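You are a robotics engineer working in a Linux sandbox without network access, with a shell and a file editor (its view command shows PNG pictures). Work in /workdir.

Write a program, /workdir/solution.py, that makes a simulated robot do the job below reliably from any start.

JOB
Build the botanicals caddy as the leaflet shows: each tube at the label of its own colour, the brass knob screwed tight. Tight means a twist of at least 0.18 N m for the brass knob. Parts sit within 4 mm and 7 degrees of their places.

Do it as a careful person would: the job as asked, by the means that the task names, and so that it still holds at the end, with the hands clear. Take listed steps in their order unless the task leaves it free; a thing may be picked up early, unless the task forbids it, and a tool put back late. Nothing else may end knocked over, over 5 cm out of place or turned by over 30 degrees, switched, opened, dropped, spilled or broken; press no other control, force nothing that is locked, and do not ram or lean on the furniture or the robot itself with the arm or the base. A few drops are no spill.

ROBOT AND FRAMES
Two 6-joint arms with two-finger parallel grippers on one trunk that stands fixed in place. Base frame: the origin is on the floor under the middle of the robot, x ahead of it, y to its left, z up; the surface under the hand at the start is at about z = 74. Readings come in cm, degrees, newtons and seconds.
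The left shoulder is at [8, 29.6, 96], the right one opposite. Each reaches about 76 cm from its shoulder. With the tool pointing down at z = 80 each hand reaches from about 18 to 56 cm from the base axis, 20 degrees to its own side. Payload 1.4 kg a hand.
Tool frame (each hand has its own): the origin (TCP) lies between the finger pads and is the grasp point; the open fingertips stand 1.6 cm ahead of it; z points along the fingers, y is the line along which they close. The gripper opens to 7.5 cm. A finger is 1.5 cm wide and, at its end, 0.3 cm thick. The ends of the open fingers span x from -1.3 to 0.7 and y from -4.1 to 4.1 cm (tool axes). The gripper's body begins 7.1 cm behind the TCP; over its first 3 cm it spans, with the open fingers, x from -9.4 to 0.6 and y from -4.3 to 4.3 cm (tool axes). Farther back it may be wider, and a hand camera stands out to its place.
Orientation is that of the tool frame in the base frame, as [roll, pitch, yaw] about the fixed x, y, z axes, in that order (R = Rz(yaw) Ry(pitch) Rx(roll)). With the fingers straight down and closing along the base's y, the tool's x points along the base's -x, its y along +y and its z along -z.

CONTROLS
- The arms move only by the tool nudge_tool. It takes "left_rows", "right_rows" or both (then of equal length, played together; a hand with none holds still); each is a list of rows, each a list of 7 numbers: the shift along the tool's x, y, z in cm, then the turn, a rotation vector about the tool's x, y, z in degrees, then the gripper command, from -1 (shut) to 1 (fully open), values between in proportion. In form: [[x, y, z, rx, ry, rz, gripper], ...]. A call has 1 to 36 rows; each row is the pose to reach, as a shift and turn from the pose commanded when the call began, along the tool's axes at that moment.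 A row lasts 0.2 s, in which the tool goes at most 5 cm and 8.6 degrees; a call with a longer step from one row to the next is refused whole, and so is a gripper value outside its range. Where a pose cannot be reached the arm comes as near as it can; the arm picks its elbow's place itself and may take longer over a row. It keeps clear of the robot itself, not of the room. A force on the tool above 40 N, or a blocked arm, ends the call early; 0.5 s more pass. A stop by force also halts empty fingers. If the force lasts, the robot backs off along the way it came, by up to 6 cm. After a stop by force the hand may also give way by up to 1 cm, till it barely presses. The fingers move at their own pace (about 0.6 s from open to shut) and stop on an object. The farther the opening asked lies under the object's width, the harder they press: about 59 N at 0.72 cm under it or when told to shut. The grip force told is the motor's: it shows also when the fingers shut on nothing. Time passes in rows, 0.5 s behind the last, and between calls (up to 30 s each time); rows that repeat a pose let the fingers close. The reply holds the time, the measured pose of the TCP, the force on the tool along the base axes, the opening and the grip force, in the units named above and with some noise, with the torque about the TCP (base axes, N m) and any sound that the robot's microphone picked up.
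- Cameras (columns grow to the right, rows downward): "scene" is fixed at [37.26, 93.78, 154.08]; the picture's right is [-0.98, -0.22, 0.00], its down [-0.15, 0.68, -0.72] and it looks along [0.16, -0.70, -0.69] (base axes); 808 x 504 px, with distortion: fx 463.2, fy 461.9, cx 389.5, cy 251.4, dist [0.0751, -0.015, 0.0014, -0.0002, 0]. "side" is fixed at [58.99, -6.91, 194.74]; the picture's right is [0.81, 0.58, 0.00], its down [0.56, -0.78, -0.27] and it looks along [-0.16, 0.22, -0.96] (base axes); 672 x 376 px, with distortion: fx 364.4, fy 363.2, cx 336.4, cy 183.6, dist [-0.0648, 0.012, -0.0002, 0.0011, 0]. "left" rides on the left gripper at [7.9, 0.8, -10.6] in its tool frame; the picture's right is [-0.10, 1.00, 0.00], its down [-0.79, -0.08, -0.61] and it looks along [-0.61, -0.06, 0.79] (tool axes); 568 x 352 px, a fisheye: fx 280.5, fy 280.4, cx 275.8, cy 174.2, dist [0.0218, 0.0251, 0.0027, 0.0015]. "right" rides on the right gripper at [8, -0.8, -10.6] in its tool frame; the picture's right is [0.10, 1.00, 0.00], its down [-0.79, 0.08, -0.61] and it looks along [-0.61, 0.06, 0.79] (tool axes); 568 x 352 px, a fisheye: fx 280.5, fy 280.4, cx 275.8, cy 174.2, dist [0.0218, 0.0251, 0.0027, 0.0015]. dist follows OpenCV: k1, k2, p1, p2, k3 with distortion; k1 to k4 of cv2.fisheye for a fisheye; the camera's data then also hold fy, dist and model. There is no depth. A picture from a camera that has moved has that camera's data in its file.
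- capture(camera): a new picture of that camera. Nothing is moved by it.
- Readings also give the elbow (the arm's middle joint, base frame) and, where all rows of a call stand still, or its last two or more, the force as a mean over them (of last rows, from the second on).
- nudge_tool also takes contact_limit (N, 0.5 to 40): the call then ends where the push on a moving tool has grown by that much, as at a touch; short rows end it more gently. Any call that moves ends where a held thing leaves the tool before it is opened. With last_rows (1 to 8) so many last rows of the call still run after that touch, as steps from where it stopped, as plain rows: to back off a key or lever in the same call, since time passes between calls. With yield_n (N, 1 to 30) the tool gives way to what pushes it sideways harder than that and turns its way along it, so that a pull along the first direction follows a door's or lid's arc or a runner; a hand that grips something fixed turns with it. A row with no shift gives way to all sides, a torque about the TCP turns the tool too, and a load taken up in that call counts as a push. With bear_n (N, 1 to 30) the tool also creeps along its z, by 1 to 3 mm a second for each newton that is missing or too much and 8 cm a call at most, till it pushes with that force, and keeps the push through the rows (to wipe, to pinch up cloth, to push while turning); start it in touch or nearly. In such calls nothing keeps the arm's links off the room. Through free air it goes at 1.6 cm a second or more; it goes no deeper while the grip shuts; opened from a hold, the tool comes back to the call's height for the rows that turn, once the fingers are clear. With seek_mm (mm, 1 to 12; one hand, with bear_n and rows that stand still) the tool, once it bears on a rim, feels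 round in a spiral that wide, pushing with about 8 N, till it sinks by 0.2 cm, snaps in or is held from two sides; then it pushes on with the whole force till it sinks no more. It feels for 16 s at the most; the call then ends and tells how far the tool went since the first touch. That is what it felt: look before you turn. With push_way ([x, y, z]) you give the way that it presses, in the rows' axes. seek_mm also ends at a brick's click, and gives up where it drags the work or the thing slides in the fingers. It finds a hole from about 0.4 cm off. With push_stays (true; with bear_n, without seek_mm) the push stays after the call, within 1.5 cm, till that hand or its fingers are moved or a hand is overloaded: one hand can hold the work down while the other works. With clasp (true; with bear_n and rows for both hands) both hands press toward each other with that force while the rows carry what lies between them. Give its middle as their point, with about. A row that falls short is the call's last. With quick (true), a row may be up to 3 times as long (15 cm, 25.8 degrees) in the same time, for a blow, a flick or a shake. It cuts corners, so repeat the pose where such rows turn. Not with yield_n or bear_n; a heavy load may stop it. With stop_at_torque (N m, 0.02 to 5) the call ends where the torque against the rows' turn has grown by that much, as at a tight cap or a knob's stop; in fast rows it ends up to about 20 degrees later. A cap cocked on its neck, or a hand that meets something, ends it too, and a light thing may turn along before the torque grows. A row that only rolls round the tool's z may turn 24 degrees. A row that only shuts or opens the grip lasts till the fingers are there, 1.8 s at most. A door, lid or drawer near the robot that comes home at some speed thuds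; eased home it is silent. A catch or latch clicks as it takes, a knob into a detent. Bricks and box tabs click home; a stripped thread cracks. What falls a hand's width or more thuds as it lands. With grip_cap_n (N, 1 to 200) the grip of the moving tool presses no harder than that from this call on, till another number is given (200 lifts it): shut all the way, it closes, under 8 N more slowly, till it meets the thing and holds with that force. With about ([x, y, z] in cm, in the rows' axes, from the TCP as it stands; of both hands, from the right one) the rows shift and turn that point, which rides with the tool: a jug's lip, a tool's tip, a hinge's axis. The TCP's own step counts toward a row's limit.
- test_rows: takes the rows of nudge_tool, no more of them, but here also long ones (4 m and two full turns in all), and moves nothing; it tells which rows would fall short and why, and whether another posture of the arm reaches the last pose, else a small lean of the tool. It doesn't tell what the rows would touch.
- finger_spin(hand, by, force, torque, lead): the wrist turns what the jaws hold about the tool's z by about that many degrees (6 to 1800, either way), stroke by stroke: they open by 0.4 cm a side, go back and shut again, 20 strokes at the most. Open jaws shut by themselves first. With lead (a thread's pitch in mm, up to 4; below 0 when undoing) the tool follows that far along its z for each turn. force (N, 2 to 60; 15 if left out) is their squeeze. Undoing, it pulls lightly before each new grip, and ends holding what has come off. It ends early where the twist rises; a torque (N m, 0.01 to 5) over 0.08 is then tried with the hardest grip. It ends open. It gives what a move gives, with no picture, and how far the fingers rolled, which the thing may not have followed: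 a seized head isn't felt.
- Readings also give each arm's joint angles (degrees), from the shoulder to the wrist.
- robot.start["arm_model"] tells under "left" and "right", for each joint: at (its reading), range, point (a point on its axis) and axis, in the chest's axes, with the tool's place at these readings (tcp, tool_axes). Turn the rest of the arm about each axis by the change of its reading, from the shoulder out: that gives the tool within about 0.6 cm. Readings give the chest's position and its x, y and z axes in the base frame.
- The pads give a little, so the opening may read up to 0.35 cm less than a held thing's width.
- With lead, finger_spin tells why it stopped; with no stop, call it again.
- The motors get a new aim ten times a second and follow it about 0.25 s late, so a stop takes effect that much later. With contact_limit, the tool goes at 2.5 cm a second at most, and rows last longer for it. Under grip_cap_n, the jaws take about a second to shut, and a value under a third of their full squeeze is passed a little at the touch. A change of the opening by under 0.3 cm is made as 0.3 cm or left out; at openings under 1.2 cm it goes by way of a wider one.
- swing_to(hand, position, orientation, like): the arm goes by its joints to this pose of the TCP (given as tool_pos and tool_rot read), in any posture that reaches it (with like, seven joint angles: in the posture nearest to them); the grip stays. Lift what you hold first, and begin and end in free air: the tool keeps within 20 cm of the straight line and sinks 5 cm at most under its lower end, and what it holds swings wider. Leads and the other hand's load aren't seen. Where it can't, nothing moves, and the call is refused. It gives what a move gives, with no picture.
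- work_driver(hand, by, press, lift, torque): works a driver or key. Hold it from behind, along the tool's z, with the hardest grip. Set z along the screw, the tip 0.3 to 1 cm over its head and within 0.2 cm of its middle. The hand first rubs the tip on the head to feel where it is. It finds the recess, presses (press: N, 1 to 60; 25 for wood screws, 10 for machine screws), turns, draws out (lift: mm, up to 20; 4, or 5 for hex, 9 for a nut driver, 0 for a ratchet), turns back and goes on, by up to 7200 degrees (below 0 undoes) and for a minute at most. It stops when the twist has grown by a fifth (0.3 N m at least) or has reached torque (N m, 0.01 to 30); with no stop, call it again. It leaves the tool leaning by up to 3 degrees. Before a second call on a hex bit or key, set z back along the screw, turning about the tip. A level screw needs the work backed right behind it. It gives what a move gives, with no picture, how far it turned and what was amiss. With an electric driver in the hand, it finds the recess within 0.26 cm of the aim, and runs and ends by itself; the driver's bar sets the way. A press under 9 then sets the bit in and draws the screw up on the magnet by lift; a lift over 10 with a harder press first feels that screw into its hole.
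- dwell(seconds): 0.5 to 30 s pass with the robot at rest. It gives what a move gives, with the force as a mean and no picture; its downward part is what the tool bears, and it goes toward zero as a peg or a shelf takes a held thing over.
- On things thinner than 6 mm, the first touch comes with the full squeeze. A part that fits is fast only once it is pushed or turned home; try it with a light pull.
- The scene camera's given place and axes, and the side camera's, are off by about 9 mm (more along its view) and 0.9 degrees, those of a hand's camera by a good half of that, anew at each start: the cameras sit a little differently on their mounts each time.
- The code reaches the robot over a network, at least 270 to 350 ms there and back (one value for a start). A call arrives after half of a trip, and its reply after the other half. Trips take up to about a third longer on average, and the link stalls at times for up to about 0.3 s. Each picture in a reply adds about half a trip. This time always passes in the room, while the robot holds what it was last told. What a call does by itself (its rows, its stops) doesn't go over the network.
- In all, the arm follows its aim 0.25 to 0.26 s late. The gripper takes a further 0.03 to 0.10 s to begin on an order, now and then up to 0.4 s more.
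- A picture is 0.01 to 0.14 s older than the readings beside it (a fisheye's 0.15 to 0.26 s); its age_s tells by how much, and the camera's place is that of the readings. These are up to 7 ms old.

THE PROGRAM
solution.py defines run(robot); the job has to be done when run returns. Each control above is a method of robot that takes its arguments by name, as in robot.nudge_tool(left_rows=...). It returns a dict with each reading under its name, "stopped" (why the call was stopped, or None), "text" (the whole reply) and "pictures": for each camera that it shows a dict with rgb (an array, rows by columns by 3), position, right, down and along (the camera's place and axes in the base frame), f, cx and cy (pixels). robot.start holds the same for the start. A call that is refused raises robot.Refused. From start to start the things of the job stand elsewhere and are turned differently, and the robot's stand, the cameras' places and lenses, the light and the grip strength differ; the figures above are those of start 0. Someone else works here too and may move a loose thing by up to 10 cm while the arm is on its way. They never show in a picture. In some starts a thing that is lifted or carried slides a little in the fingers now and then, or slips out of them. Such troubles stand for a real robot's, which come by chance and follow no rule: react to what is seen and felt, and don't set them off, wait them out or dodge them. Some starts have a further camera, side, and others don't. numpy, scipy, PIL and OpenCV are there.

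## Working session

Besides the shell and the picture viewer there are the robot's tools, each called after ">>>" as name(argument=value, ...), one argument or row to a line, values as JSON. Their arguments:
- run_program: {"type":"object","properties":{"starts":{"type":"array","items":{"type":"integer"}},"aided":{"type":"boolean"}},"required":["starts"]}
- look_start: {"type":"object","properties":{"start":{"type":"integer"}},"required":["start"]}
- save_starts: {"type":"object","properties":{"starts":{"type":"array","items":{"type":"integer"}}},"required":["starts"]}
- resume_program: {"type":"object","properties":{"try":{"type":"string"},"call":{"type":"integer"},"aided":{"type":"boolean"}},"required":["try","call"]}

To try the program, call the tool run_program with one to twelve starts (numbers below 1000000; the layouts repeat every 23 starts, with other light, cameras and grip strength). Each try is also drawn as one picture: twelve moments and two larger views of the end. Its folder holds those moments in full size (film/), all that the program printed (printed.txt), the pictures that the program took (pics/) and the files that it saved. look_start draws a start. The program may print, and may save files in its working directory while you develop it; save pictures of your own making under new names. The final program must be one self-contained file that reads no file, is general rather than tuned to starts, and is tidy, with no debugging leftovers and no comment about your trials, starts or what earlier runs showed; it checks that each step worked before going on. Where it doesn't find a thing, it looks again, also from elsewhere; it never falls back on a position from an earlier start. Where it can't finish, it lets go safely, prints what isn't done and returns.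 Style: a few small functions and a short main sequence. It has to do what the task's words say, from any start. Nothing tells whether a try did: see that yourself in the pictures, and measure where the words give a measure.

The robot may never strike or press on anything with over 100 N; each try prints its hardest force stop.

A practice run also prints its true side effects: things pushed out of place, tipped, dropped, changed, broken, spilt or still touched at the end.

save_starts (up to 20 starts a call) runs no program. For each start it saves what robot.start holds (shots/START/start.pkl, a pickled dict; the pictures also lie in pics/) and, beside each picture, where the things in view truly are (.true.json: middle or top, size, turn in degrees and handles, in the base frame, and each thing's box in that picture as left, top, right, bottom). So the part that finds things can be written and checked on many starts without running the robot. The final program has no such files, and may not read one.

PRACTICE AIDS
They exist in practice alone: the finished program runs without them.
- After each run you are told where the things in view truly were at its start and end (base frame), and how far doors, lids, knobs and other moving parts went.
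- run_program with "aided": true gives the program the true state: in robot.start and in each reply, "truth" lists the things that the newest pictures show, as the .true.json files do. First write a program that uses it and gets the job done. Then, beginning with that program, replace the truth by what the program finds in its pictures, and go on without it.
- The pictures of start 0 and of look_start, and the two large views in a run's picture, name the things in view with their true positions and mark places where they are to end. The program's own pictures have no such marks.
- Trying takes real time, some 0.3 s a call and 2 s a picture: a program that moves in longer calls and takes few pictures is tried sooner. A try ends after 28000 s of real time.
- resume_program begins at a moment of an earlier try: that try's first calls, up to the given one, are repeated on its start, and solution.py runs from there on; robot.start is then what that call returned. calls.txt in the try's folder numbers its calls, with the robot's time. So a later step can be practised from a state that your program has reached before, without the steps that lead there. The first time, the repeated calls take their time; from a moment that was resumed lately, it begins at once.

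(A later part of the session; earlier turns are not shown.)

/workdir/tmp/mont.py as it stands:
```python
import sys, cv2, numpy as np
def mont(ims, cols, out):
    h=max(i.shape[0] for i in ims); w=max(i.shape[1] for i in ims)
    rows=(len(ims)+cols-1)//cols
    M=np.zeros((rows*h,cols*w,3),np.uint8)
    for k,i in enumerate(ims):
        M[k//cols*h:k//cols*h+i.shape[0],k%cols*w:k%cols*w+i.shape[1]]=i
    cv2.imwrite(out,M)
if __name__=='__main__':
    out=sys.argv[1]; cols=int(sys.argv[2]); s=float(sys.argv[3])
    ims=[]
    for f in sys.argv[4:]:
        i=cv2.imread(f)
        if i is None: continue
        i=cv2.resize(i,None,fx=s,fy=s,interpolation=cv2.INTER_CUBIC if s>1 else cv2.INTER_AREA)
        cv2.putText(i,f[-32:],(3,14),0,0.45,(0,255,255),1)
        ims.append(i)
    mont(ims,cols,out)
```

```bash
cd /workdir; cat > tmp/lay.py <<'E'
import json,glob,pickle,numpy as np
def truth(s):
    T={}
    for f in glob.glob(f'/workdir/shots/{s}/pics/*.true.json'):
        for t in json.load(open(f))['things']:
            T[(t['name'],tuple(t['centre']))]=t
    return list(T.values())
if __name__=='__main__':
  for s in range(40):
    d=pickle.load(open(f'shots/{s}/start.pkl','rb'))
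    print(s,list(d['pictures']),d['pictures']['scene']['position'],d['pictures']['scene']['f'],d['pictures']['scene']['rgb'].shape,d['pictures'].get('side',{}).get('position'),d['chest position'],d['left_tool_pos'],d['right_tool_pos'],d['pictures']['left']['f'])
    print('    ',' '.join(f"{t['name'].split()[-1][:5] if 'capped' not in t['name'] else t['name'][:3]}({t['centre'][0]:.0f},{t['centre'][1]:.0f}"+(f",y{t['yaw']:.0f},z{t['foot_top_z'][0]},{t['size']}" if 'base' in t['name'] else '')+")" for t in sorted(truth(s),key=lambda t:('capped' in t['name'],t['name']))))
E
python3 tmp/lay.py
python3 -c "
import cv2,numpy as np
i=cv2.imread('shots/3/pics/000_scene.png')
H=cv2.getPerspectiveTransform(np.float32([[560,37],[741,210],[599,342],[467,170]]),np.float32([[0,0],[1400,0],[1400,900],[0,900]]))
cv2.imwrite('tmp/a.png',cv2.warpPerspective(i,H,(1400,900),flags=cv2.INTER_CUBIC))
"
```

```text
0 ['scene', 'right', 'left', 'side'] [ 37.26  93.78 154.08] 463.2 (504, 808, 3) [ 58.99  -6.91 194.74] [0.0, 0.0, 95.98] [31.4, 24.13, 96.11] [28.7, -43.26, 96.08] 280.5
     plate(60,58) holde(47,-19) knob(65,30) base(49,12,y-122,z74.0,[19.9, 19.9, 14.2]) sleev(43,31) sleev(59,34) blu(47,-22) gre(47,-11) ora(58,-19) pin(47,-28) pur(62,-8) red(60,-14) yel(47,-16)
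1 ['scene', 'right', 'left', 'side'] [ 57.64  71.75 150.35] 466.2 (504, 808, 3) [ 11.36  90.83 105.43] [0.01, 0.01, 95.98] [26.17, 8.45, 99.79] [36.56, -21.16, 96.03] 280.5
     plate(49,29) holde(37,-20) holde(55,-20) knob(63,37) leafl(73,-6) base(48,5,y-90,z74.0,[19.9, 19.9, 14.2]) sleev(66,24) sleev(33,29) blu(36,-23) gre(42,-14) ora(55,-25) pin(32,-27) pur(54,-14) red(55,-20) yel(39,-18)
2 ['scene', 'right', 'left', 'side'] [ 53.97 -80.92 155.77] 683.7 (504, 808, 3) [ 21.53   7.3  190.71] [0.0, -0.0, 96.02] [26.92, 5.27, 100.01] [23.91, -48.97, 99.2] 280.5
     plate(49,24) holde(36,-23) holde(50,-26) holde(-12,-59) knob(70,40) base(52,-2,y-90,z74.0,[19.9, 19.9, 14.2]) sleev(42,37) sleev(55,39) blu(36,-26) gre(35,-15) ora(51,-32) pin(37,-32) pur(49,-21) red(50,-26) yel(36,-20)
3 ['scene', 'right', 'left', 'side'] [ 22.33 -52.82 169.91] 669.7 (504, 808, 3) [ 26.45   5.79 187.33] [-0.01, 0.01, 95.99] [27.58, 45.0, 100.96] [25.21, -47.69, 98.55] 280.5
     plate(44,26) holde(39,-19) knob(62,20) base(58,0,y87,z74.0,[19.9, 19.9, 14.2]) sleev(42,48) sleev(63,37) blu(40,-22) gre(36,-11) ora(54,-28) pin(42,-27) pur(56,-17) red(55,-23) yel(38,-16)
4 ['scene', 'right', 'left', 'side'] [ 37.01 -68.48 161.83] 589.3 (504, 808, 3) [ 25.62  -3.47 186.67] [0.01, -0.01, 95.99] [29.07, 42.0, 97.97] [22.87, -50.23, 101.25] 280.5
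     plate(34,22) holde(41,-29) knob(44,42) base(49,-1,y-88,z74.0,[19.9, 19.9, 14.2]) sleev(55,17) sleev(36,38) blu(41,-31) gre(41,-20) ora(52,-33) pin(41,-37) pur(53,-22) red(52,-28) yel(41,-26)
5 ['scene', 'right', 'left', 'side'] [ 68.17 -73.59 153.43] 680.9 (504, 808, 3) [  5.24  29.21 220.91] [-0.02, 0.0, 96.0] [35.24, 18.32, 96.11] [26.08, -46.05, 101.12] 280.5
     plate(60,39) holde(36,-22) knob(64,18) base(48,6,y-87,z74.0,[19.9, 19.9, 14.2]) sleev(39,23) sleev(35,41) blu(35,-25) gre(40,-15) ora(59,-27) pin(32,-30) pur(62,-16) red(60,-21) yel(37,-20)
6 ['scene', 'right', 'left', 'side'] [ 57.99  58.84 172.83] 395.2 (504, 808, 3) [ 24.77   4.98 188.64] [0.01, -0.01, 96.0] [31.57, 10.68, 96.13] [25.27, -47.15, 101.89] 280.5
     plate(56,32) holde(44,-25) knob(56,52) base(49,5,y-102,z74.0,[19.9, 19.9, 14.2]) sleev(38,30) sleev(42,39) blu(44,-28) gre(45,-17) ora(54,-27) pin(43,-34) pur(56,-16) red(55,-21) yel(44,-22)
7 ['scene', 'right', 'left', 'side'] [ 81.06  72.98 137.39] 494.8 (504, 808, 3) [ 25.5   32.45 176.7 ] [0.01, 0.0, 96.0] [31.66, 10.26, 96.12] [33.73, -19.8, 96.05] 280.5
     plate(38,26) holde(40,-22) holde(55,-17) knob(58,42) base(52,4,y-93,z74.0,[19.9, 19.9, 14.2]) sleev(43,45) sleev(51,45) blu(41,-24) gre(37,-14) ora(52,-22) pin(43,-30) pur(57,-12) red(55,-17) yel(39,-19)
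8 ['scene', 'right', 'left', 'side'] [ 47.02 110.73 171.27] 683.7 (504, 808, 3) [  5.88  21.73 217.48] [0.0, -0.01, 96.0] [30.08, 14.32, 101.65] [25.67, -46.92, 99.01] 280.5
     plate(62,27) lid(-6,-66) holde(45,-20) holde(-7,-54) knob(56,41) base(47,4,y-180,z74.0,[19.9, 19.9, 14.2]) sleev(40,32) sleev(58,49) blu(45,-22) gre(45,-11) ora(63,-28) pin(45,-28) pur(59,-17) red(61,-22) yel(45,-17)
9 ['scene', 'right', 'left', 'side'] [ 35.7  107.66 172.69] 683.7 (504, 808, 3) [ 70.29   2.49 180.24] [-0.01, 0.0, 96.0] [26.99, 45.18, 99.24] [31.2, -12.04, 99.47] 280.5
     plate(58,29) holde(37,-22) holde(62,-20) knob(55,43) base(55,5,y75,z74.0,[19.9, 19.9, 14.2]) sleev(41,34) sleev(50,50) blu(38,-25) gre(36,-14) ora(64,-26) pin(38,-30) pur(60,-15) red(62,-20) yel(37,-20)
10 ['scene', 'right', 'left', 'side'] [ 18.73 -63.81 192.83] 683.7 (504, 808, 3) [ -3.27  18.44 208.  ] [-0.0, 0.0, 96.0] [26.67, 6.32, 96.2] [33.24, -21.47, 96.13] 280.5
     plate(52,22) holde(36,-20) holde(60,-24) knob(68,21) base(63,-3,y-179,z74.0,[19.9, 19.9, 14.2]) sleev(33,34) sleev(52,41) blu(37,-22) gre(33,-12) ora(56,-29) pin(38,-28) pur(63,-19) red(60,-24) yel(35,-17)
11 ['scene', 'right', 'left', 'side'] [ 20.11 126.27 202.72] 683.7 (504, 808, 3) [ 14.85 -17.25 217.76] [0.01, -0.01, 95.99] [31.38, 11.75, 96.19] [25.73, -47.04, 96.01] 280.5
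     plate(56,28) lid(-6,-66) holde(50,-21) knob(60,42) base(45,5,y-163,z74.0,[19.9, 19.9, 14.2]) sleev(78,30) sleev(61,16) blu(51,-23) gre(46,-14) ora(70,-14) pin(54,-28) pur(73,-4) red(71,-9) yel(48,-18)
12 ['scene', 'right', 'left', 'side'] [ 32.02 -64.88 145.94] 683.7 (504, 808, 3) [ 56.75  39.84 179.99] [-0.01, 0.01, 95.99] [29.97, 15.01, 100.83] [30.18, -14.01, 101.07] 280.5
     plate(46,28) holde(37,-19) holde(56,-20) knob(53,49) base(45,4,y-92,z74.0,[19.9, 19.9, 14.2]) sleev(49,43) sleev(24,18) blu(38,-22) gre(36,-11) ora(56,-26) pin(38,-28) pur(57,-15) red(56,-20) yel(37,-16)
13 ['scene', 'right', 'left', 'side'] [ 41.95  69.86 156.92] 493.7 (504, 808, 3) [ -0.33 -23.16 207.67] [-0.0, -0.02, 96.01] [27.09, 44.9, 99.57] [30.45, -13.65, 96.11] 280.5
     plate(45,31) holde(40,-24) holde(58,-20) knob(62,34) base(52,4,y-84,z74.0,[19.9, 19.9, 14.2]) sleev(46,19) sleev(67,40) blu(40,-27) gre(37,-16) ora(59,-25) pin(42,-32) pur(57,-14) red(58,-20) yel(39,-21)
14 ['scene', 'right', 'left', 'side'] [ 45.02  73.81 136.8 ] 567.3 (504, 808, 3) [ 26.09   4.03 183.37] [0.01, 0.0, 96.0] [26.99, 4.95, 96.21] [22.29, -50.63, 96.15] 280.5
     plate(53,18) holde(39,-28) holde(49,-32) holde(-12,-64) knob(74,13) base(59,-6,y-175,z74.0,[19.9, 19.9, 14.2]) sleev(69,30) sleev(39,27) blu(39,-30) gre(41,-19) ora(49,-38) pin(38,-36) pur(49,-27) red(49,-32) yel(40,-25)
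15 ['scene', 'right', 'left', 'side'] [ 70.86  66.97 156.87] 469.4 (504, 808, 3) [ 13.56   5.75 177.89] [0.01, -0.0, 96.01] [31.54, 10.51, 96.13] [33.59, -20.5, 98.61] 280.5
     plate(52,30) holde(40,-22) holde(58,-22) knob(56,44) base(47,4,y-89,z74.0,[19.9, 19.9, 14.2]) sleev(26,24) sleev(48,50) blu(40,-25) gre(40,-14) ora(60,-28) pin(40,-30) pur(57,-17) red(58,-22) yel(40,-19)
16 ['scene', 'right', 'left', 'side'] [  9.78  64.25 193.14] 637.5 (504, 808, 3) [ 69.76   7.65 179.91] [0.01, 0.02, 96.0] [28.66, 43.3, 96.08] [32.33, -22.6, 96.15] 280.5
     plate(50,22) holde(46,-25) holde(68,-22) knob(74,24) base(47,-1,y-4,z74.0,[19.9, 19.9, 14.2]) sleev(73,14) sleev(59,35) blu(47,-28) gre(42,-18) ora(69,-28) pin(49,-33) pur(68,-17) red(68,-22) yel(44,-23)
17 ['scene', 'right', 'left', 'side'] [ 89.81  34.89 158.44] 435.0 (504, 808, 3) [ 25.21  22.86 172.07] [-0.0, 0.0, 96.01] [32.04, 9.98, 96.25] [31.57, -23.63, 99.75] 280.5
     plate(55,17) holde(41,-19) holde(56,-29) knob(73,25) base(62,-6,y-179,z74.0,[19.9, 19.9, 14.2]) sleev(53,30) sleev(40,24) blu(40,-22) gre(43,-11) ora(54,-34) pin(39,-27) pur(58,-24) red(56,-29) yel(42,-16)
18 ['scene', 'right', 'left', 'side'] [ 77.8   60.33 160.93] 441.6 (504, 808, 3) [ 12.9   39.02 213.43] [0.0, 0.01, 95.98] [31.71, 10.91, 98.44] [37.34, -22.29, 96.22] 280.5
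     plate(54,25) holde(40,-27) holde(56,-24) knob(67,37) base(56,-2,y89,z74.0,[19.9, 19.9, 14.2]) sleev(46,45) sleev(33,29) blu(40,-30) gre(40,-18) ora(58,-29) pin(39,-35) pur(54,-19) red(56,-24) yel(40,-24)
19 ['scene', 'right', 'left', 'side'] [ 82.38 -38.6  158.95] 576.4 (504, 808, 3) [ 31.76  30.13 179.38] [-0.0, -0.01, 96.0] [31.85, 9.79, 96.14] [35.0, -18.06, 96.1] 280.5
     plate(45,27) holde(35,-21) holde(57,-20) knob(62,27) base(52,4,y-89,z74.0,[19.9, 19.9, 14.2]) sleev(53,45) sleev(59,45) blu(34,-24) gre(35,-12) ora(57,-25) pin(34,-29) pur(57,-14) red(57,-20) yel(35,-18)
20 ['scene', 'right', 'left', 'side'] [ 66.81 -76.21 147.58] 683.7 (504, 808, 3) [ 20.65   6.97 187.99] [0.02, 0.0, 96.0] [29.73, 15.11, 100.89] [26.04, -46.56, 95.95] 280.5
     plate(63,30) holde(32,-19) holde(48,-18) knob(50,43) base(52,4,y-88,z74.0,[19.9, 19.9, 14.2]) sleev(34,28) sleev(51,21) blu(33,-21) gre(30,-10) ora(50,-23) pin(34,-27) pur(46,-13) red(48,-18) yel(31,-16)
21 ['scene', 'right', 'left', 'side'] [ 86.5   54.82 160.83] 436.2 (504, 808, 3) [ 43.85 -84.18 118.82] [-0.0, -0.01, 95.99] [32.23, 9.3, 96.21] [34.9, -18.27, 96.21] 280.5
     plate(51,26) holde(40,-19) holde(62,-20) knob(69,42) base(46,4,y7,z74.0,[19.9, 19.9, 14.2]) sleev(31,23) sleev(31,42) blu(38,-22) gre(44,-12) ora(64,-25) pin(35,-26) pur(59,-15) red(62,-20) yel(41,-17)
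22 ['scene', 'right', 'left', 'side'] [ 77.11  42.06 161.09] 486.7 (504, 808, 3) [ 20.96  19.75 175.64] [0.02, 0.02, 96.0] [28.75, 42.27, 95.82] [36.88, -28.36, 96.07] 280.5
     plate(52,17) holde(34,-22) holde(47,-33) knob(37,28) base(54,-5,y-87,z74.0,[19.9, 19.9, 14.2]) sleev(27,24) sleev(50,32) blu(35,-24) gre(32,-13) ora(48,-39) pin(36,-30) pur(46,-28) red(47,-33) yel(34,-19)
23 ['scene', 'right', 'left', 'side'] [ 35.42  70.3  176.62] 404.3 (504, 808, 3) [ 14.72  23.68 225.82] [0.01, -0.01, 96.01] [23.52, 49.12, 96.15] [28.41, -43.01, 96.0] 280.5
     plate(60,58) holde(47,-19) knob(65,30) base(49,12,y-122,z74.0,[19.9, 19.9, 14.2]) sleev(43,31) sleev(59,34) blu(47,-22) gre(47,-11) ora(58,-19) pin(47,-28) pur(62,-8) red(60,-14) yel(47,-16)
24 ['scene', 'right', 'left', 'side'] [ 71.17 -61.48 163.4 ] 683.3 (504, 808, 3) [8.2500e+00 1.8000e-01 1.8538e+02] [0.0, -0.0, 96.0] [31.27, 11.46, 96.12] [25.93, -46.99, 102.01] 280.5
     plate(49,29) holde(37,-20) holde(55,-20) knob(63,37) base(48,5,y-90,z74.0,[19.9, 19.9, 14.2]) sleev(66,24) sleev(33,29) blu(36,-23) gre(42,-14) ora(55,-25) pin(32,-27) pur(54,-14) red(55,-20) yel(39,-18)
25 ['scene', 'right', 'left', 'side'] [ 76.42 -66.87 143.68] 670.0 (504, 808, 3) [ -4.68  99.09 225.47] [-0.01, -0.0, 96.0] [28.26, 43.2, 95.89] [35.43, -17.62, 96.11] 280.5
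     plate(49,24) holde(36,-23) holde(50,-26) knob(70,40) base(52,-2,y-90,z74.0,[19.9, 19.9, 14.2]) sleev(42,37) sleev(55,39) blu(36,-26) gre(35,-15) ora(51,-32) pin(37,-32) pur(49,-21) red(50,-26) yel(36,-20)
26 ['scene', 'right', 'left', 'side'] [ 80.82  51.34 165.43] 464.4 (504, 808, 3) [ 25.19  29.27 180.55] [-0.01, 0.01, 95.98] [31.59, 10.6, 96.15] [34.02, -19.9, 96.18] 280.5
     plate(44,26) holde(39,-19) holde(55,-23) knob(62,20) base(58,0,y87,z74.0,[19.9, 19.9, 14.2]) sleev(42,48) sleev(63,37) blu(40,-22) gre(36,-11) ora(54,-28) pin(42,-27) pur(56,-17) red(55,-23) yel(38,-16)
27 ['scene', 'right', 'left', 'side'] [ 75.11 -72.68 147.38] 632.2 (504, 808, 3) [ 22.36   8.94 184.65] [-0.01, -0.02, 95.99] [26.52, 7.07, 98.04] [22.84, -50.27, 95.85] 280.5
     plate(34,22) holde(41,-29) holde(52,-28) knob(44,42) base(49,-1,y-88,z74.0,[19.9, 19.9, 14.2]) sleev(55,17) sleev(36,38) blu(41,-31) gre(41,-20) ora(52,-33) pin(41,-37) pur(53,-22) red(52,-28) yel(41,-26)
28 ['scene', 'right', 'left', 'side'] [-11.08  92.92 231.27] 683.7 (504, 808, 3) [ 82.21   5.9  215.22] [0.0, 0.0, 96.0] [30.44, 14.29, 101.59] [29.75, -15.13, 99.23] 280.5
     plate(60,39) holde(36,-22) holde(60,-21) knob(64,18) base(48,6,y-87,z74.0,[19.9, 19.9, 14.2]) sleev(39,23) sleev(35,41) blu(35,-25) gre(40,-15) ora(59,-27) pin(32,-30) pur(62,-16) red(60,-21) yel(37,-20)
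29 ['scene', 'right', 'left', 'side'] [ 69.75  79.17 149.28] 428.5 (504, 808, 3) [ 22.54   3.92 187.46] [-0.0, 0.01, 96.0] [31.59, 10.63, 98.37] [25.28, -47.22, 96.09] 280.5
     plate(56,32) holde(44,-25) holde(55,-21) knob(56,52) base(49,5,y-102,z74.0,[19.9, 19.9, 14.2]) sleev(38,30) sleev(42,39) blu(44,-28) gre(45,-17) ora(54,-27) pin(43,-34) pur(56,-16) red(55,-21) yel(44,-22)
30 ['scene', 'right', 'left', 'side'] [ 25.32  78.   144.94] 534.2 (504, 808, 3) [ 28.95  11.73 215.94] [0.0, -0.01, 96.0] [25.8, 8.78, 100.0] [34.24, -18.88, 96.07] 280.5
     plate(38,26) holde(40,-22) holde(55,-17) knob(58,42) base(52,4,y-93,z74.0,[19.9, 19.9, 14.2]) sleev(43,45) sleev(51,45) blu(41,-24) gre(37,-14) ora(52,-22) pin(43,-30) pur(57,-12) red(55,-17) yel(39,-19)
31 ['scene', 'right', 'left', 'side'] [ 56.12  79.07 149.85] 477.8 (504, 808, 3) [ 79.04  13.53 177.62] [-0.01, 0.01, 95.99] [31.88, 10.06, 96.19] [34.93, -18.25, 96.16] 280.5
     plate(62,27) holde(45,-20) holde(61,-22) knob(56,41) base(47,4,y-180,z74.0,[19.9, 19.9, 14.2]) sleev(40,32) sleev(58,49) blu(45,-22) gre(45,-11) ora(63,-28) pin(45,-28) pur(59,-17) red(61,-22) yel(45,-17)
32 ['scene', 'right', 'left', 'side'] [ 30.44 114.07 162.17] 683.7 (504, 808, 3) [ -2.76  24.38 214.25] [0.01, 0.02, 96.01] [35.39, 17.71, 96.2] [25.75, -47.17, 99.02] 280.5
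     plate(58,29) holde(37,-22) knob(55,43) base(55,5,y75,z74.0,[19.9, 19.9, 14.2]) sleev(41,34) sleev(50,50) blu(38,-25) gre(36,-14) ora(64,-26) pin(38,-30) pur(60,-15) red(62,-20) yel(37,-20)
33 ['scene', 'right', 'left', 'side'] [ 66.22  68.3  147.91] 456.0 (504, 808, 3) [ 19.65  15.19 181.14] [0.02, -0.01, 95.99] [31.19, 12.17, 96.21] [24.24, -48.57, 96.0] 280.5
     plate(52,22) holde(36,-20) holde(-12,-59) knob(68,21) base(63,-3,y-179,z74.0,[19.9, 19.9, 14.2]) sleev(33,34) sleev(52,41) blu(37,-22) gre(33,-12) ora(56,-29) pin(38,-28) pur(63,-19) red(60,-24) yel(35,-17)
34 ['scene', 'right', 'left', 'side'] [ 48.09  68.63 152.45] 457.9 (504, 808, 3) [ 39.3    3.06 177.49] [-0.01, 0.01, 96.01] [31.17, 11.75, 96.17] [33.93, -20.05, 96.13] 280.5
     plate(56,28) holde(50,-21) holde(71,-9) knob(60,42) base(45,5,y-163,z74.0,[19.9, 19.9, 14.2]) sleev(78,30) sleev(61,16) blu(51,-23) gre(46,-14) ora(70,-14) pin(54,-28) pur(73,-4) red(71,-9) yel(48,-18)
35 ['scene', 'right', 'left', 'side'] [  4.9  106.02 170.19] 683.7 (504, 808, 3) [ 54.39  41.07 179.94] [0.02, 0.0, 95.98] [30.24, 14.08, 96.14] [30.73, -12.64, 99.13] 280.5
     plate(46,28) holde(37,-19) holde(56,-20) knob(53,49) base(45,4,y-92,z74.0,[19.9, 19.9, 14.2]) sleev(49,43) sleev(24,18) blu(38,-22) gre(36,-11) ora(56,-26) pin(38,-28) pur(57,-15) red(56,-20) yel(37,-16)
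36 ['scene', 'right', 'left', 'side'] [ 10.77  72.41 197.42] 683.7 (504, 808, 3) [ 14.5    9.68 185.76] [-0.01, 0.01, 95.99] [30.27, 13.94, 96.08] [25.37, -47.46, 95.81] 280.5
     plate(45,31) holde(40,-24) knob(62,34) base(52,4,y-84,z74.0,[19.9, 19.9, 14.2]) sleev(46,19) sleev(67,40) blu(40,-27) gre(37,-16) ora(59,-25) pin(42,-32) pur(57,-14) red(58,-20) yel(39,-21)
37 ['scene', 'right', 'left', 'side'] [ 67.57  45.94 164.89] 429.2 (504, 808, 3) [ 16.73  24.91 211.05] [-0.01, 0.01, 96.01] [26.49, 6.2, 96.24] [34.72, -25.69, 96.2] 280.5
     plate(53,18) holde(39,-28) holde(49,-32) knob(74,13) base(59,-6,y-175,z74.0,[19.9, 19.9, 14.2]) sleev(69,30) sleev(39,27) blu(39,-30) gre(41,-19) ora(49,-38) pin(38,-36) pur(49,-27) red(49,-32) yel(40,-25)
38 ['scene', 'right', 'left', 'side'] [ 12.08  76.14 197.23] 635.8 (504, 808, 3) [  5.8   -3.26 181.73] [0.02, -0.01, 96.0] [27.05, 45.1, 102.17] [25.49, -47.42, 102.47] 280.5
     plate(52,30) holde(40,-22) knob(56,44) base(47,4,y-89,z74.0,[19.9, 19.9, 14.2]) sleev(26,24) sleev(48,50) blu(40,-25) gre(40,-14) ora(60,-28) pin(40,-30) pur(57,-17) red(58,-22) yel(40,-19)
39 ['scene', 'right', 'left', 'side'] [ 35.22  72.26 195.48] 683.7 (504, 808, 3) [ 33.79  -8.95 186.3 ] [-0.02, -0.01, 96.01] [26.54, 6.07, 99.16] [23.73, -49.17, 100.59] 280.5
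     plate(50,22) lid(-6,-71) holde(46,-25) holde(-7,-59) knob(74,24) base(47,-1,y-4,z74.0,[19.9, 19.9, 14.2]) sleev(73,14) sleev(59,35) blu(47,-28) gre(42,-18) ora(69,-28) pin(49,-33) pur(68,-17) red(68,-22) yel(44,-23)
```

View /workdir/tmp/a.png

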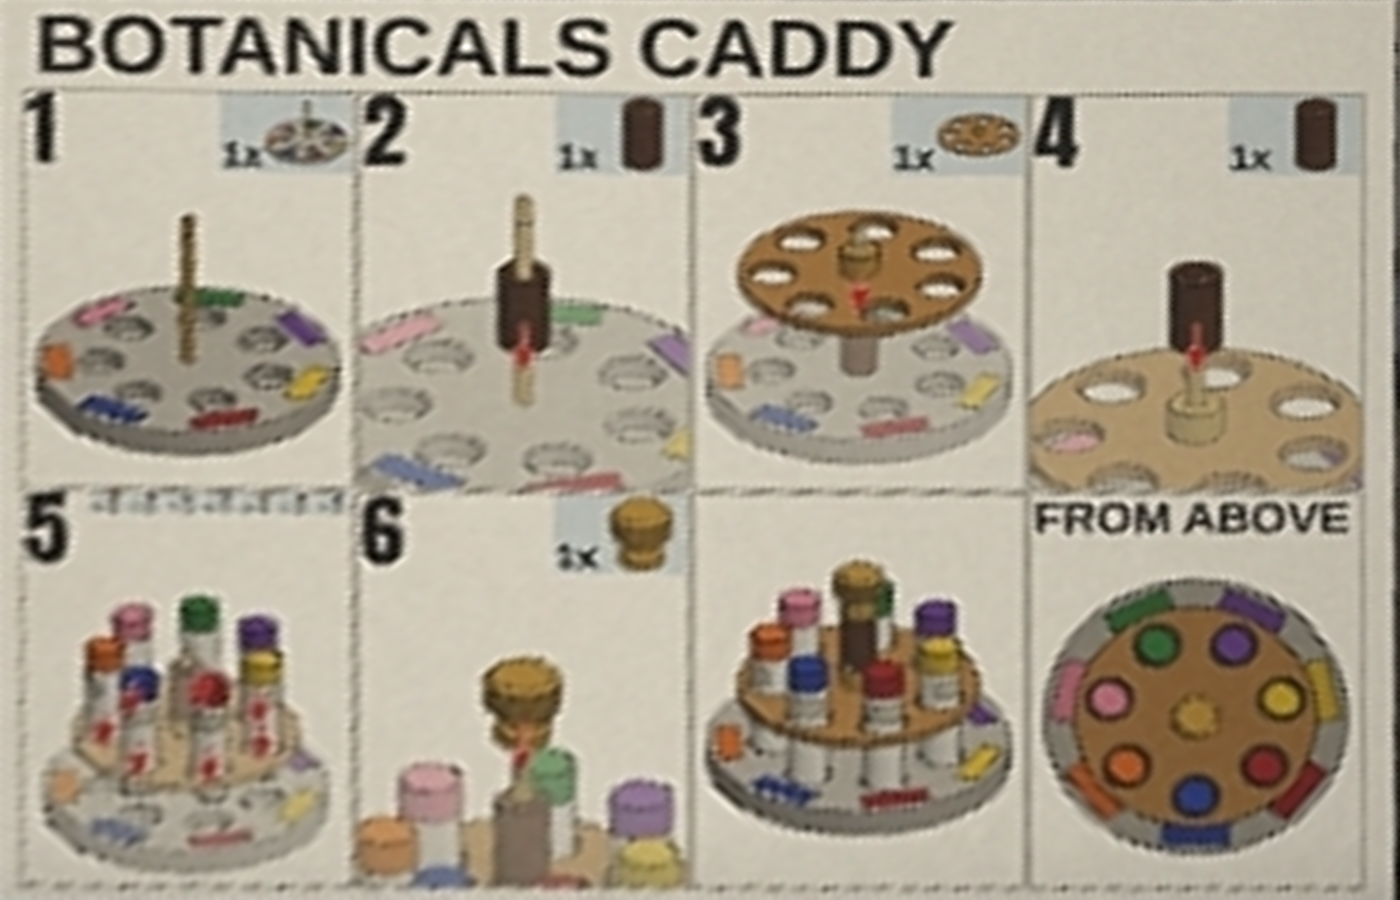

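```bash
cd /workdir; python3 tmp/mont.py tmp/a.png 2 1.3 shots/{1,12}/pics/000_{left,right}.png
cat > tmp/kin.py <<'E'
import numpy as np, pickle
from scipy.spatial.transform import Rotation as Ro
d=pickle.load(open('/workdir/shots/0/start.pkl','rb'))
J=[0,1,3,4,5,6]
def rv(v):
    th=np.linalg.norm(v)
    if th<1e-12: return np.eye(3)
    k=v/th;K=np.array([[0,-k[2],k[1]],[k[2],0,-k[0]],[-k[1],k[0],0]])
    return np.eye(3)+np.sin(th)*K+(1-np.cos(th))*K@K
class Kin:
    def __init__(s,h):
        m=d['arm_model'][h]
        s.at=np.array(m['at'])[J];s.rng=np.array(m['range'])[J];s.pt=np.array(m['point'])[J]+[0,0,96];s.ax=np.array(m['axis'])[J]
        s.ax/=np.linalg.norm(s.ax,axis=1)[:,None]
        s.tcp=np.array(m['tcp'])+[0,0,96];s.R=np.array(m['tool_axes']).T
    def fk(s,q):
        R=np.eye(3);t=np.zeros(3);P=[];A=[]
        for i in range(6):
            P.append(R@s.pt[i]+t);A.append(R@s.ax[i])
            Ri=rv(s.ax[i]*np.radians(q[i]-s.at[i]))
            t=t+R@(s.pt[i]-Ri@s.pt[i]);R=R@Ri
        return R@s.tcp+t,R@s.R,np.array(P),np.array(A)
    def ik(s,p,R,q=None):
        q=s.at.copy() if q is None else q.copy()
        for it in range(80):
            pp,RR,P,A=s.fk(q)
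            e=np.r_[p-pp,20*Ro.from_matrix(R@RR.T).as_rotvec()]
            if np.linalg.norm(e)<0.02: return q,0
            Jm=np.vstack([np.cross(A,pp-P).T,20*A.T])
            dq=np.degrees(Jm.T@np.linalg.solve(Jm@Jm.T+1*np.eye(6),e))
            q=np.clip(q+dq*min(1,20/abs(dq).max()),s.rng[:,0]+2,s.rng[:,1]-2)
        return q,np.linalg.norm(e)
def ori(psi,phi):
    return (Ro.from_euler('z',psi,degrees=True)*Ro.from_euler('y',-phi,degrees=True)).as_matrix()@np.diag([-1,1,-1.])
if __name__=='__main__':
    k=Kin('left')
    for z in (76,78,84,90,94):
      for psi in (0,30,60,90,120):
        out=[]
        for phi in (-45,-30,-15,0,15,25,35,45,55,65):
            ok=[r for r in range(14,80,1) if k.ik(np.array([6+r,30,z]),ori(psi,phi))[1]<0.05]
            out.append(f"{phi}:{ok[0]}-{ok[-1]}" if ok else f"{phi}:-----")
        print(z,psi,' '.join(out))
E
time python3 tmp/kin.py
```

```text
76 0 -45:14-27 -30:14-35 -15:14-42 0:14-49 15:14-55 25:17-59 35:22-63 45:26-67 55:29-70 65:37-73
76 30 -45:14-29 -30:14-37 -15:14-43 0:14-49 15:14-55 25:16-58 35:20-62 45:23-65 55:25-68 65:28-70
76 60 -45:14-36 -30:14-42 -15:14-47 0:14-51 15:14-54 25:14-56 35:14-58 45:14-60 55:15-61 65:20-63
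76 90 -45:14-49 -30:14-51 -15:14-52 0:14-53 15:14-53 25:14-53 35:15-52 45:25-51 55:40-49 65:-----
76 120 -45:14-61 -30:14-60 -15:14-58 0:14-55 15:----- 25:----- 35:----- 45:----- 55:----- 65:-----
78 0 -45:14-26 -30:14-34 -15:14-42 0:14-48 15:14-55 25:16-59 35:21-63 45:26-67 55:29-70 65:35-73
78 30 -45:14-28 -30:14-36 -15:14-43 0:14-49 15:14-55 25:15-58 35:19-62 45:22-65 55:25-68 65:27-71
78 60 -45:14-36 -30:14-42 -15:14-47 0:14-51 15:14-54 25:14-56 35:14-58 45:14-60 55:15-61 65:20-63
78 90 -45:14-49 -30:14-51 -15:14-52 0:14-53 15:14-53 25:14-53 35:15-52 45:25-51 55:40-49 65:-----
78 120 -45:14-61 -30:14-60 -15:14-58 0:14-55 15:----- 25:----- 35:----- 45:----- 55:----- 65:-----
84 0 -45:14-23 -30:14-31 -15:14-39 0:14-47 15:14-54 25:14-58 35:14-62 45:21-66 55:27-70 65:32-73
84 30 -45:14-25 -30:14-33 -15:14-41 0:14-48 15:14-53 25:14-57 35:14-61 45:14-65 55:22-68 65:14-71
84 60 -45:14-33 -30:14-40 -15:14-45 0:14-49 15:14-53 25:14-55 35:14-57 45:14-59 55:15-61 65:20-63
84 90 -45:14-48 -30:14-50 -15:14-51 0:14-51 15:14-51 25:14-51 35:15-50 45:25-49 55:40-46 65:-----
84 120 -45:14-61 -30:14-59 -15:14-57 0:14-54 15:----- 25:----- 35:----- 45:----- 55:----- 65:-----
90 0 -45:14-16 -30:14-25 -15:14-35 0:14-45 15:14-52 25:14-56 35:14-61 45:14-65 55:17-69 65:27-72
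90 30 -45:14-18 -30:14-27 -15:14-37 0:14-45 15:14-52 25:14-55 35:14-59 45:14-63 55:14-67 65:14-70
90 60 -45:14-26 -30:14-35 -15:14-42 0:14-47 15:14-51 25:14-53 35:14-55 45:14-57 55:15-59 65:20-62
90 90 -45:14-45 -30:14-47 -15:14-48 0:14-49 15:14-49 25:14-48 35:15-47 45:25-45 55:40-41 65:-----
90 120 -45:14-60 -30:14-58 -15:14-55 0:14-51 15:----- 25:----- 35:----- 45:----- 55:----- 65:-----
94 0 -45:----- -30:14-17 -15:14-30 0:14-42 15:14-50 25:14-55 35:14-59 45:14-64 55:15-68 65:19-72
94 30 -45:----- -30:14-20 -15:14-32 0:14-42 15:14-50 25:14-54 35:14-58 45:14-62 55:14-66 65:14-69
94 60 -45:14-16 -30:14-29 -15:14-38 0:14-44 15:14-48 25:14-51 35:14-53 45:14-56 55:15-58 65:20-60
94 90 -45:14-41 -30:14-44 -15:14-45 0:14-46 15:14-45 25:14-45 35:15-43 45:25-40 55:----- 65:-----
94 120 -45:14-59 -30:14-56 -15:14-53 0:14-48 15:----- 25:----- 35:----- 45:----- 55:----- 65:-----
real	2m35.867s
user	2m35.900s
sys	0m0.096s
```

View /workdir/tmp/a.png

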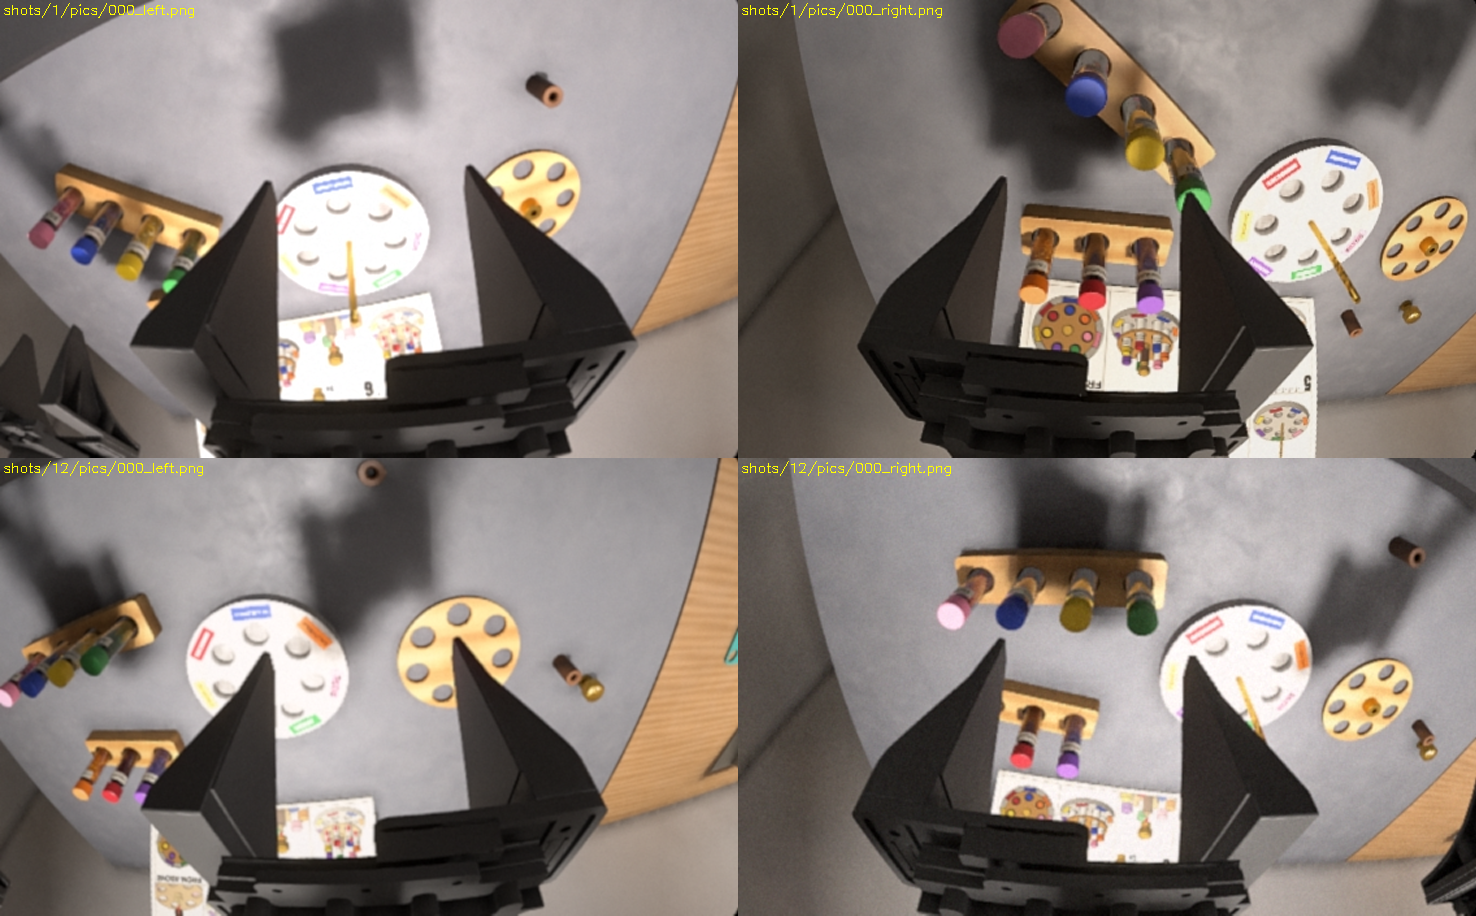

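```bash
cd /workdir; cat > tmp/probe_lib.py <<'E'
import numpy as np, pickle, time
from scipy.spatial.transform import Rotation as Ro
LOG=[]
def ori(psi,phi):
    return (Ro.from_euler('z',psi,degrees=True)*Ro.from_euler('y',-phi,degrees=True)).as_matrix()@np.diag([-1,1,-1.])
class Arm:
    def __init__(s,robot,h):
        s.r=robot;s.h=h;s.g=1;s.upd(robot.start);s.cp,s.cR=s.p.copy(),s.R.copy()
        s.sh=np.array([6,30 if h=='left' else -30])
    def upd(s,o,tag=''):
        s.o=o;s.p=np.array(o[s.h+'_tool_pos']);s.R=Ro.from_euler('xyz',o[s.h+'_tool_rot'],degrees=True).as_matrix()
    def head(s,p): return np.degrees(np.arctan2(p[1]-s.sh[1],p[0]-s.sh[0]))
    def go(s,p=None,R=None,g=None,v=3,hold=1,tag='',**kw):
        p=s.cp if p is None else np.array(p,float);R=s.cR if R is None else R
        if g is not None:s.g=g
        d=s.cR.T@(p-s.cp);w=Ro.from_matrix(s.cR.T@R).as_rotvec(degrees=True)
        n=int(max(np.linalg.norm(d)/v,np.linalg.norm(w)/7))+1
        rows=[[*(d*k/n),*(w*k/n),s.g] for k in range(1,n+1)];rows+=[rows[-1]]*hold
        t=time.time();o=s.r.nudge_tool(**{s.h+'_rows':np.array(rows).tolist()},**kw)
        s.cp,s.cR=p,R;s.upd(o)
        LOG.append(dict(kind='go',h=s.h,tag=tag,cp=p,cR=R,o=o))
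        print(s.h,tag,'t',o['t'],'cmd',p.round(2),'err',(s.p-p).round(2),Ro.from_matrix(s.R@R.T).as_rotvec(degrees=True).round(1),'F',o[s.h+'_force'],o[s.h+'_moment'],'w',o[s.h+'_width'],o[s.h+'_finger_force'],o['stopped'])
        return o
def cap(robot,c,tag=''):
    o=robot.capture(camera=c);LOG.append(dict(kind='cap',h=c,tag=tag,o=o));return o
def save(): pickle.dump(LOG,open('log.pkl','wb'))
def thing(o,name):
    T=o['truth']
    if isinstance(T,dict):T=T['things']
    return [t for t in T if name in t['name']]
E
cat tmp/probe_lib.py > solution.py; cat >> solution.py <<'E'
def run(robot):
  try:
    L=Arm(robot,'left');R=Arm(robot,'right')
    print(type(robot.start['truth']), [a for a in dir(robot) if not a.startswith('_')])
    b=np.array(thing(robot.start,'caddy base')[0]['centre']);b[2]=0
    o=L.go(b+[0,0,100],ori(L.head(b),0));print(o['text'],o.keys(),list(o['pictures']))
    o=cap(robot,'left');print(o['text'],o.keys())
    for phi,z,back in ((0,92,0),(-15,96,12),(15,92,0),(30,92,0),(45,92,0),(30,82,8)):
        h=L.head(b);u=np.array([np.cos(np.radians(h)),np.sin(np.radians(h)),0])
        if z<90:L.go(b+[0,0,94]-back*u,ori(h,phi))
        L.go(b+[0,0,z]-back*u,ori(h,phi));cap(robot,'left')
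    L.go(L.cp+[0,0,14])
    for nm,zs in (('plate',(86,79)),('knob',(84,80))):
        p=np.array(thing(robot.start,nm)[0]['centre']);p[2]=0
        L.go(p+[0,0,95],ori(L.head(p),30))
        for z in zs:
            L.go(p+[0,0,z]);cap(robot,'left')
        L.go(p+[0,0,92])
    p=np.array(min(thing(robot.start,'sleeve'),key=lambda t:t['centre'][0])['centre']);p[2]=0
    L.go(p+[0,0,92],ori(L.head(p),30))
    for z in (82,77.3):
        L.go(p+[0,0,z]);cap(robot,'left')
    L.go(g=-1,hold=3);cap(robot,'left');cap(robot,'scene')
    L.go(p+[0,0,95]);print(thing(cap(robot,'left'),'sleeve'))
    L.go(b+[0,0,95],ori(L.head(b),30));L.go(b+[0,0,93]);print(thing(cap(robot,'left'),'sleeve'))
    p=np.array(thing(robot.start,'red-')[0]['centre']);p[2]=0
    R.go(p+[0,0,96],ori(R.head(p),30));cap(robot,'right')
    R.go(p+[0,0,88],ori(R.head(p),30));cap(robot,'right')
    R.go(p+[0,0,98],ori(R.head(p),30))
    R.go(b+[-3,-9,92],ori(60,35));cap(robot,'right');cap(robot,'left');cap(robot,'scene');cap(robot,'side')
  finally: save()
E
```

```text
(no output)
```

>>> run_program(
  starts=[1],
  aided=true,
)

```text
start 1: the program ran to its end; ended at 64 s after 51 calls; force stops 0; side effects: none; picture: runs/003_start1/film.png
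truly, at the start (base frame, cm): marble caddy base middle [48.1, 4.8, 81.1], turned -90.0 degrees; walnut sleeve middle [66.1, 24.4, 76.1], turned -111.0 degrees; walnut sleeve middle [32.7, 28.9, 76.1], turned 119.0 degrees; bamboo guide plate middle [48.9, 28.8, 75.2], turned -78.0 degrees; blue-capped pea flower tube middle [35.6, -22.6, 79.8], turned -152.0 degrees; red-capped hibiscus tube middle [54.7, -19.8, 79.8], turned -103.0 degrees; yellow-capped chamomile tube middle [39.0, -18.1, 79.8], turned -134.0 degrees; purple-capped lavender tube middle [54.4, -14.2, 79.8], turned -85.0 degrees; green-capped mint tube middle [42.4, -13.6, 79.8], turned -116.0 degrees; pink-capped rose tube middle [32.3, -27.0, 79.8], turned -107.0 degrees; orange-capped calendula tube middle [54.9, -25.4, 79.8], turned -58.0 degrees; brass knob middle [63.0, 37.2, 75.8], turned 131.0 degrees; bamboo tube holder middle [37.3, -20.3, 75.3], turned -127.0 degrees; bamboo tube holder middle [54.7, -19.8, 75.3], turned -87.0 degrees; leaflet middle [72.8, -6.3, 87.3], turned -88.0 degrees
truly, at the end (base frame, cm): marble caddy base middle [48.1, 4.8, 81.1], turned -90.0 degrees; walnut sleeve middle [66.1, 24.4, 76.1], turned -111.0 degrees; walnut sleeve middle [32.7, 28.9, 76.1], turned 119.0 degrees; bamboo guide plate middle [48.9, 28.8, 75.2], turned -78.0 degrees; blue-capped pea flower tube middle [35.6, -22.6, 79.8], turned -152.0 degrees; red-capped hibiscus tube middle [54.7, -19.8, 79.8], turned -103.0 degrees; yellow-capped chamomile tube middle [39.0, -18.1, 79.8], turned -134.0 degrees; purple-capped lavender tube middle [54.4, -14.2, 79.8], turned -85.0 degrees; green-capped mint tube middle [42.4, -13.6, 79.8], turned -116.0 degrees; pink-capped rose tube middle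 [32.3, -27.0, 79.8], turned -107.0 degrees; orange-capped calendula tube middle [54.9, -25.4, 79.8], turned -58.0 degrees; brass knob middle [63.0, 37.2, 75.8], turned 131.0 degrees; bamboo tube holder middle [54.7, -19.8, 75.3], turned -87.0 degrees; bamboo tube holder middle [37.3, -20.3, 75.3], turned -127.0 degrees; leaflet middle [72.8, -6.3, 87.3], turned -88.0 degrees
3.  37.2 95. ] err [-25.21   5.21   2.52] [ 0.2 -0.7 19.4] F [-2.9, -1.4, -1.7] [0.05, -0.03, 0.04] w 7.49 0.0 None
left  t 32.5 cmd [63.  37.2 84. ] err [-24.9    5.45   3.2 ] [ 0.4 -1.2 19.4] F [0.3, -1.2, 1.2] [0.01, 0.02, -0.01] w 7.49 0.0 None
left  t 34.4 cmd [63.  37.2 80. ] err [-24.76   5.46   3.19] [ 0.3 -1.1 19.2] F [0.1, -1.1, 1.5] [0.0, 0.04, 0.01] w 7.49 0.1 None
left  t 36.9 cmd [63.  37.2 92. ] err [-25.49   5.2    1.83] [ 0.1  0.4 19.4] F [-1.5, -1.4, -1.6] [0.05, -0.08, 0.0] w 7.49 0.1 None
left  t 38.9 cmd [32.7 28.9 92. ] err [-7.1   5.08  2.72] [-0.3 -1.4 24.2] F [2.2, 2.6, 0.1] [-0.04, -0.06, -0.05] w 7.49 0.0 None
left  t 40.0 cmd [32.7 28.9 82. ] err [-7.12  5.05 12.73] [-0.4 -1.4 24.1] F [0.7, 0.3, 1.4] [-0.04, -0.08, -0.03] w 7.49 0.0 None
left  t 41.5 cmd [32.7 28.9 77.3] err [-7.13  5.05 17.42] [-0.4 -1.4 24.1] F [0.6, 0.5, 0.9] [0.01, -0.04, 0.0] w 7.49 0.0 None
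left  t 44.2 cmd [32.7 28.9 77.3] err [-7.23  5.04 17.35] [-0.3 -1.2 24.1] F [1.0, 1.2, 1.5] [-0.04, -0.04, 0.03] w 0.0 41.9 None
left  t 47.5 cmd [32.7 28.9 95. ] err [-7.71  5.12 16.86] [-0.  -0.8 24.2] F [-1.1, -0.4, -2.4] [0.02, -0.05, -0.02] w 0.0 42.5 None
[{'name': 'walnut sleeve', 'centre': [66.1, 24.4, 76.1], 'size': [2.4, 2.4, 4.2], 'yaw': -111.0, 'tilt': 0, 'foot_top_z': [74.0, 78.2]}, {'name': 'walnut sleeve', 'centre': [32.7, 28.9, 76.1], 'size': [2.4, 2.4, 4.2], 'yaw': 119.0, 'tilt': 0, 'foot_top_z': [74.0, 78.2]}]
left  t 50.8 cmd [48.1  4.8 95. ] err [ 0.14 14.33 17.33] [-0.4 -1.9 25.9] F [-5.1, 1.8, -4.6] [-0.01, -0.08, 0.06] w 0.0 42.3 None
left  t 52.1 cmd [48.1  4.8 93. ] err [ 0.33 14.27 16.66] [ 0.4 -0.5 25.9] F [4.6, -1.8, 4.4] [0.0, 0.01, 0.05] w 0.0 42.7 None
[{'name': 'walnut sleeve', 'centre': [66.1, 24.4, 76.1], 'size': [2.4, 2.4, 4.2], 'yaw': -111.0, 'tilt': 0, 'foot_top_z': [74.0, 78.2]}, {'name': 'walnut sleeve', 'centre': [32.7, 28.9, 76.1], 'size': [2.4, 2.4, 4.2], 'yaw': 119.0, 'tilt': 0, 'foot_top_z': [74.0, 78.2]}]
right  t 55.0 cmd [ 54.7 -19.8  96. ] err [-0.39  0.06  0.17] [-0.3  0.6 -0.2] F [-4.9, 0.0, -1.3] [0.0, 0.05, -0.04] w 7.49 0.0 None
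right  t 57.1 cmd [ 54.7 -19.8  88. ] err [0.11 0.06 0.87] [-0.  -0.7 -0.1] F [1.2, 0.4, 1.0] [-0.01, 0.04, -0.06] w 7.49 0.1 None
right  t 59.4 cmd [ 54.7 -19.8  98. ] err [-0.19  0.08 -0.82] [-0.4  0.9 -0. ] F [-1.5, 0.0, -1.8] [0.02, -0.03, -0.02] w 7.49 0.0 None
right  t 61.9 cmd [45.1 -4.2 92. ] err [0.3  0.01 0.36] [-0.1 -0.1 -0.8] F [2.9, 0.9, 1.3] [-0.03, 0.03, -0.03] w 7.49 0.1 None
```

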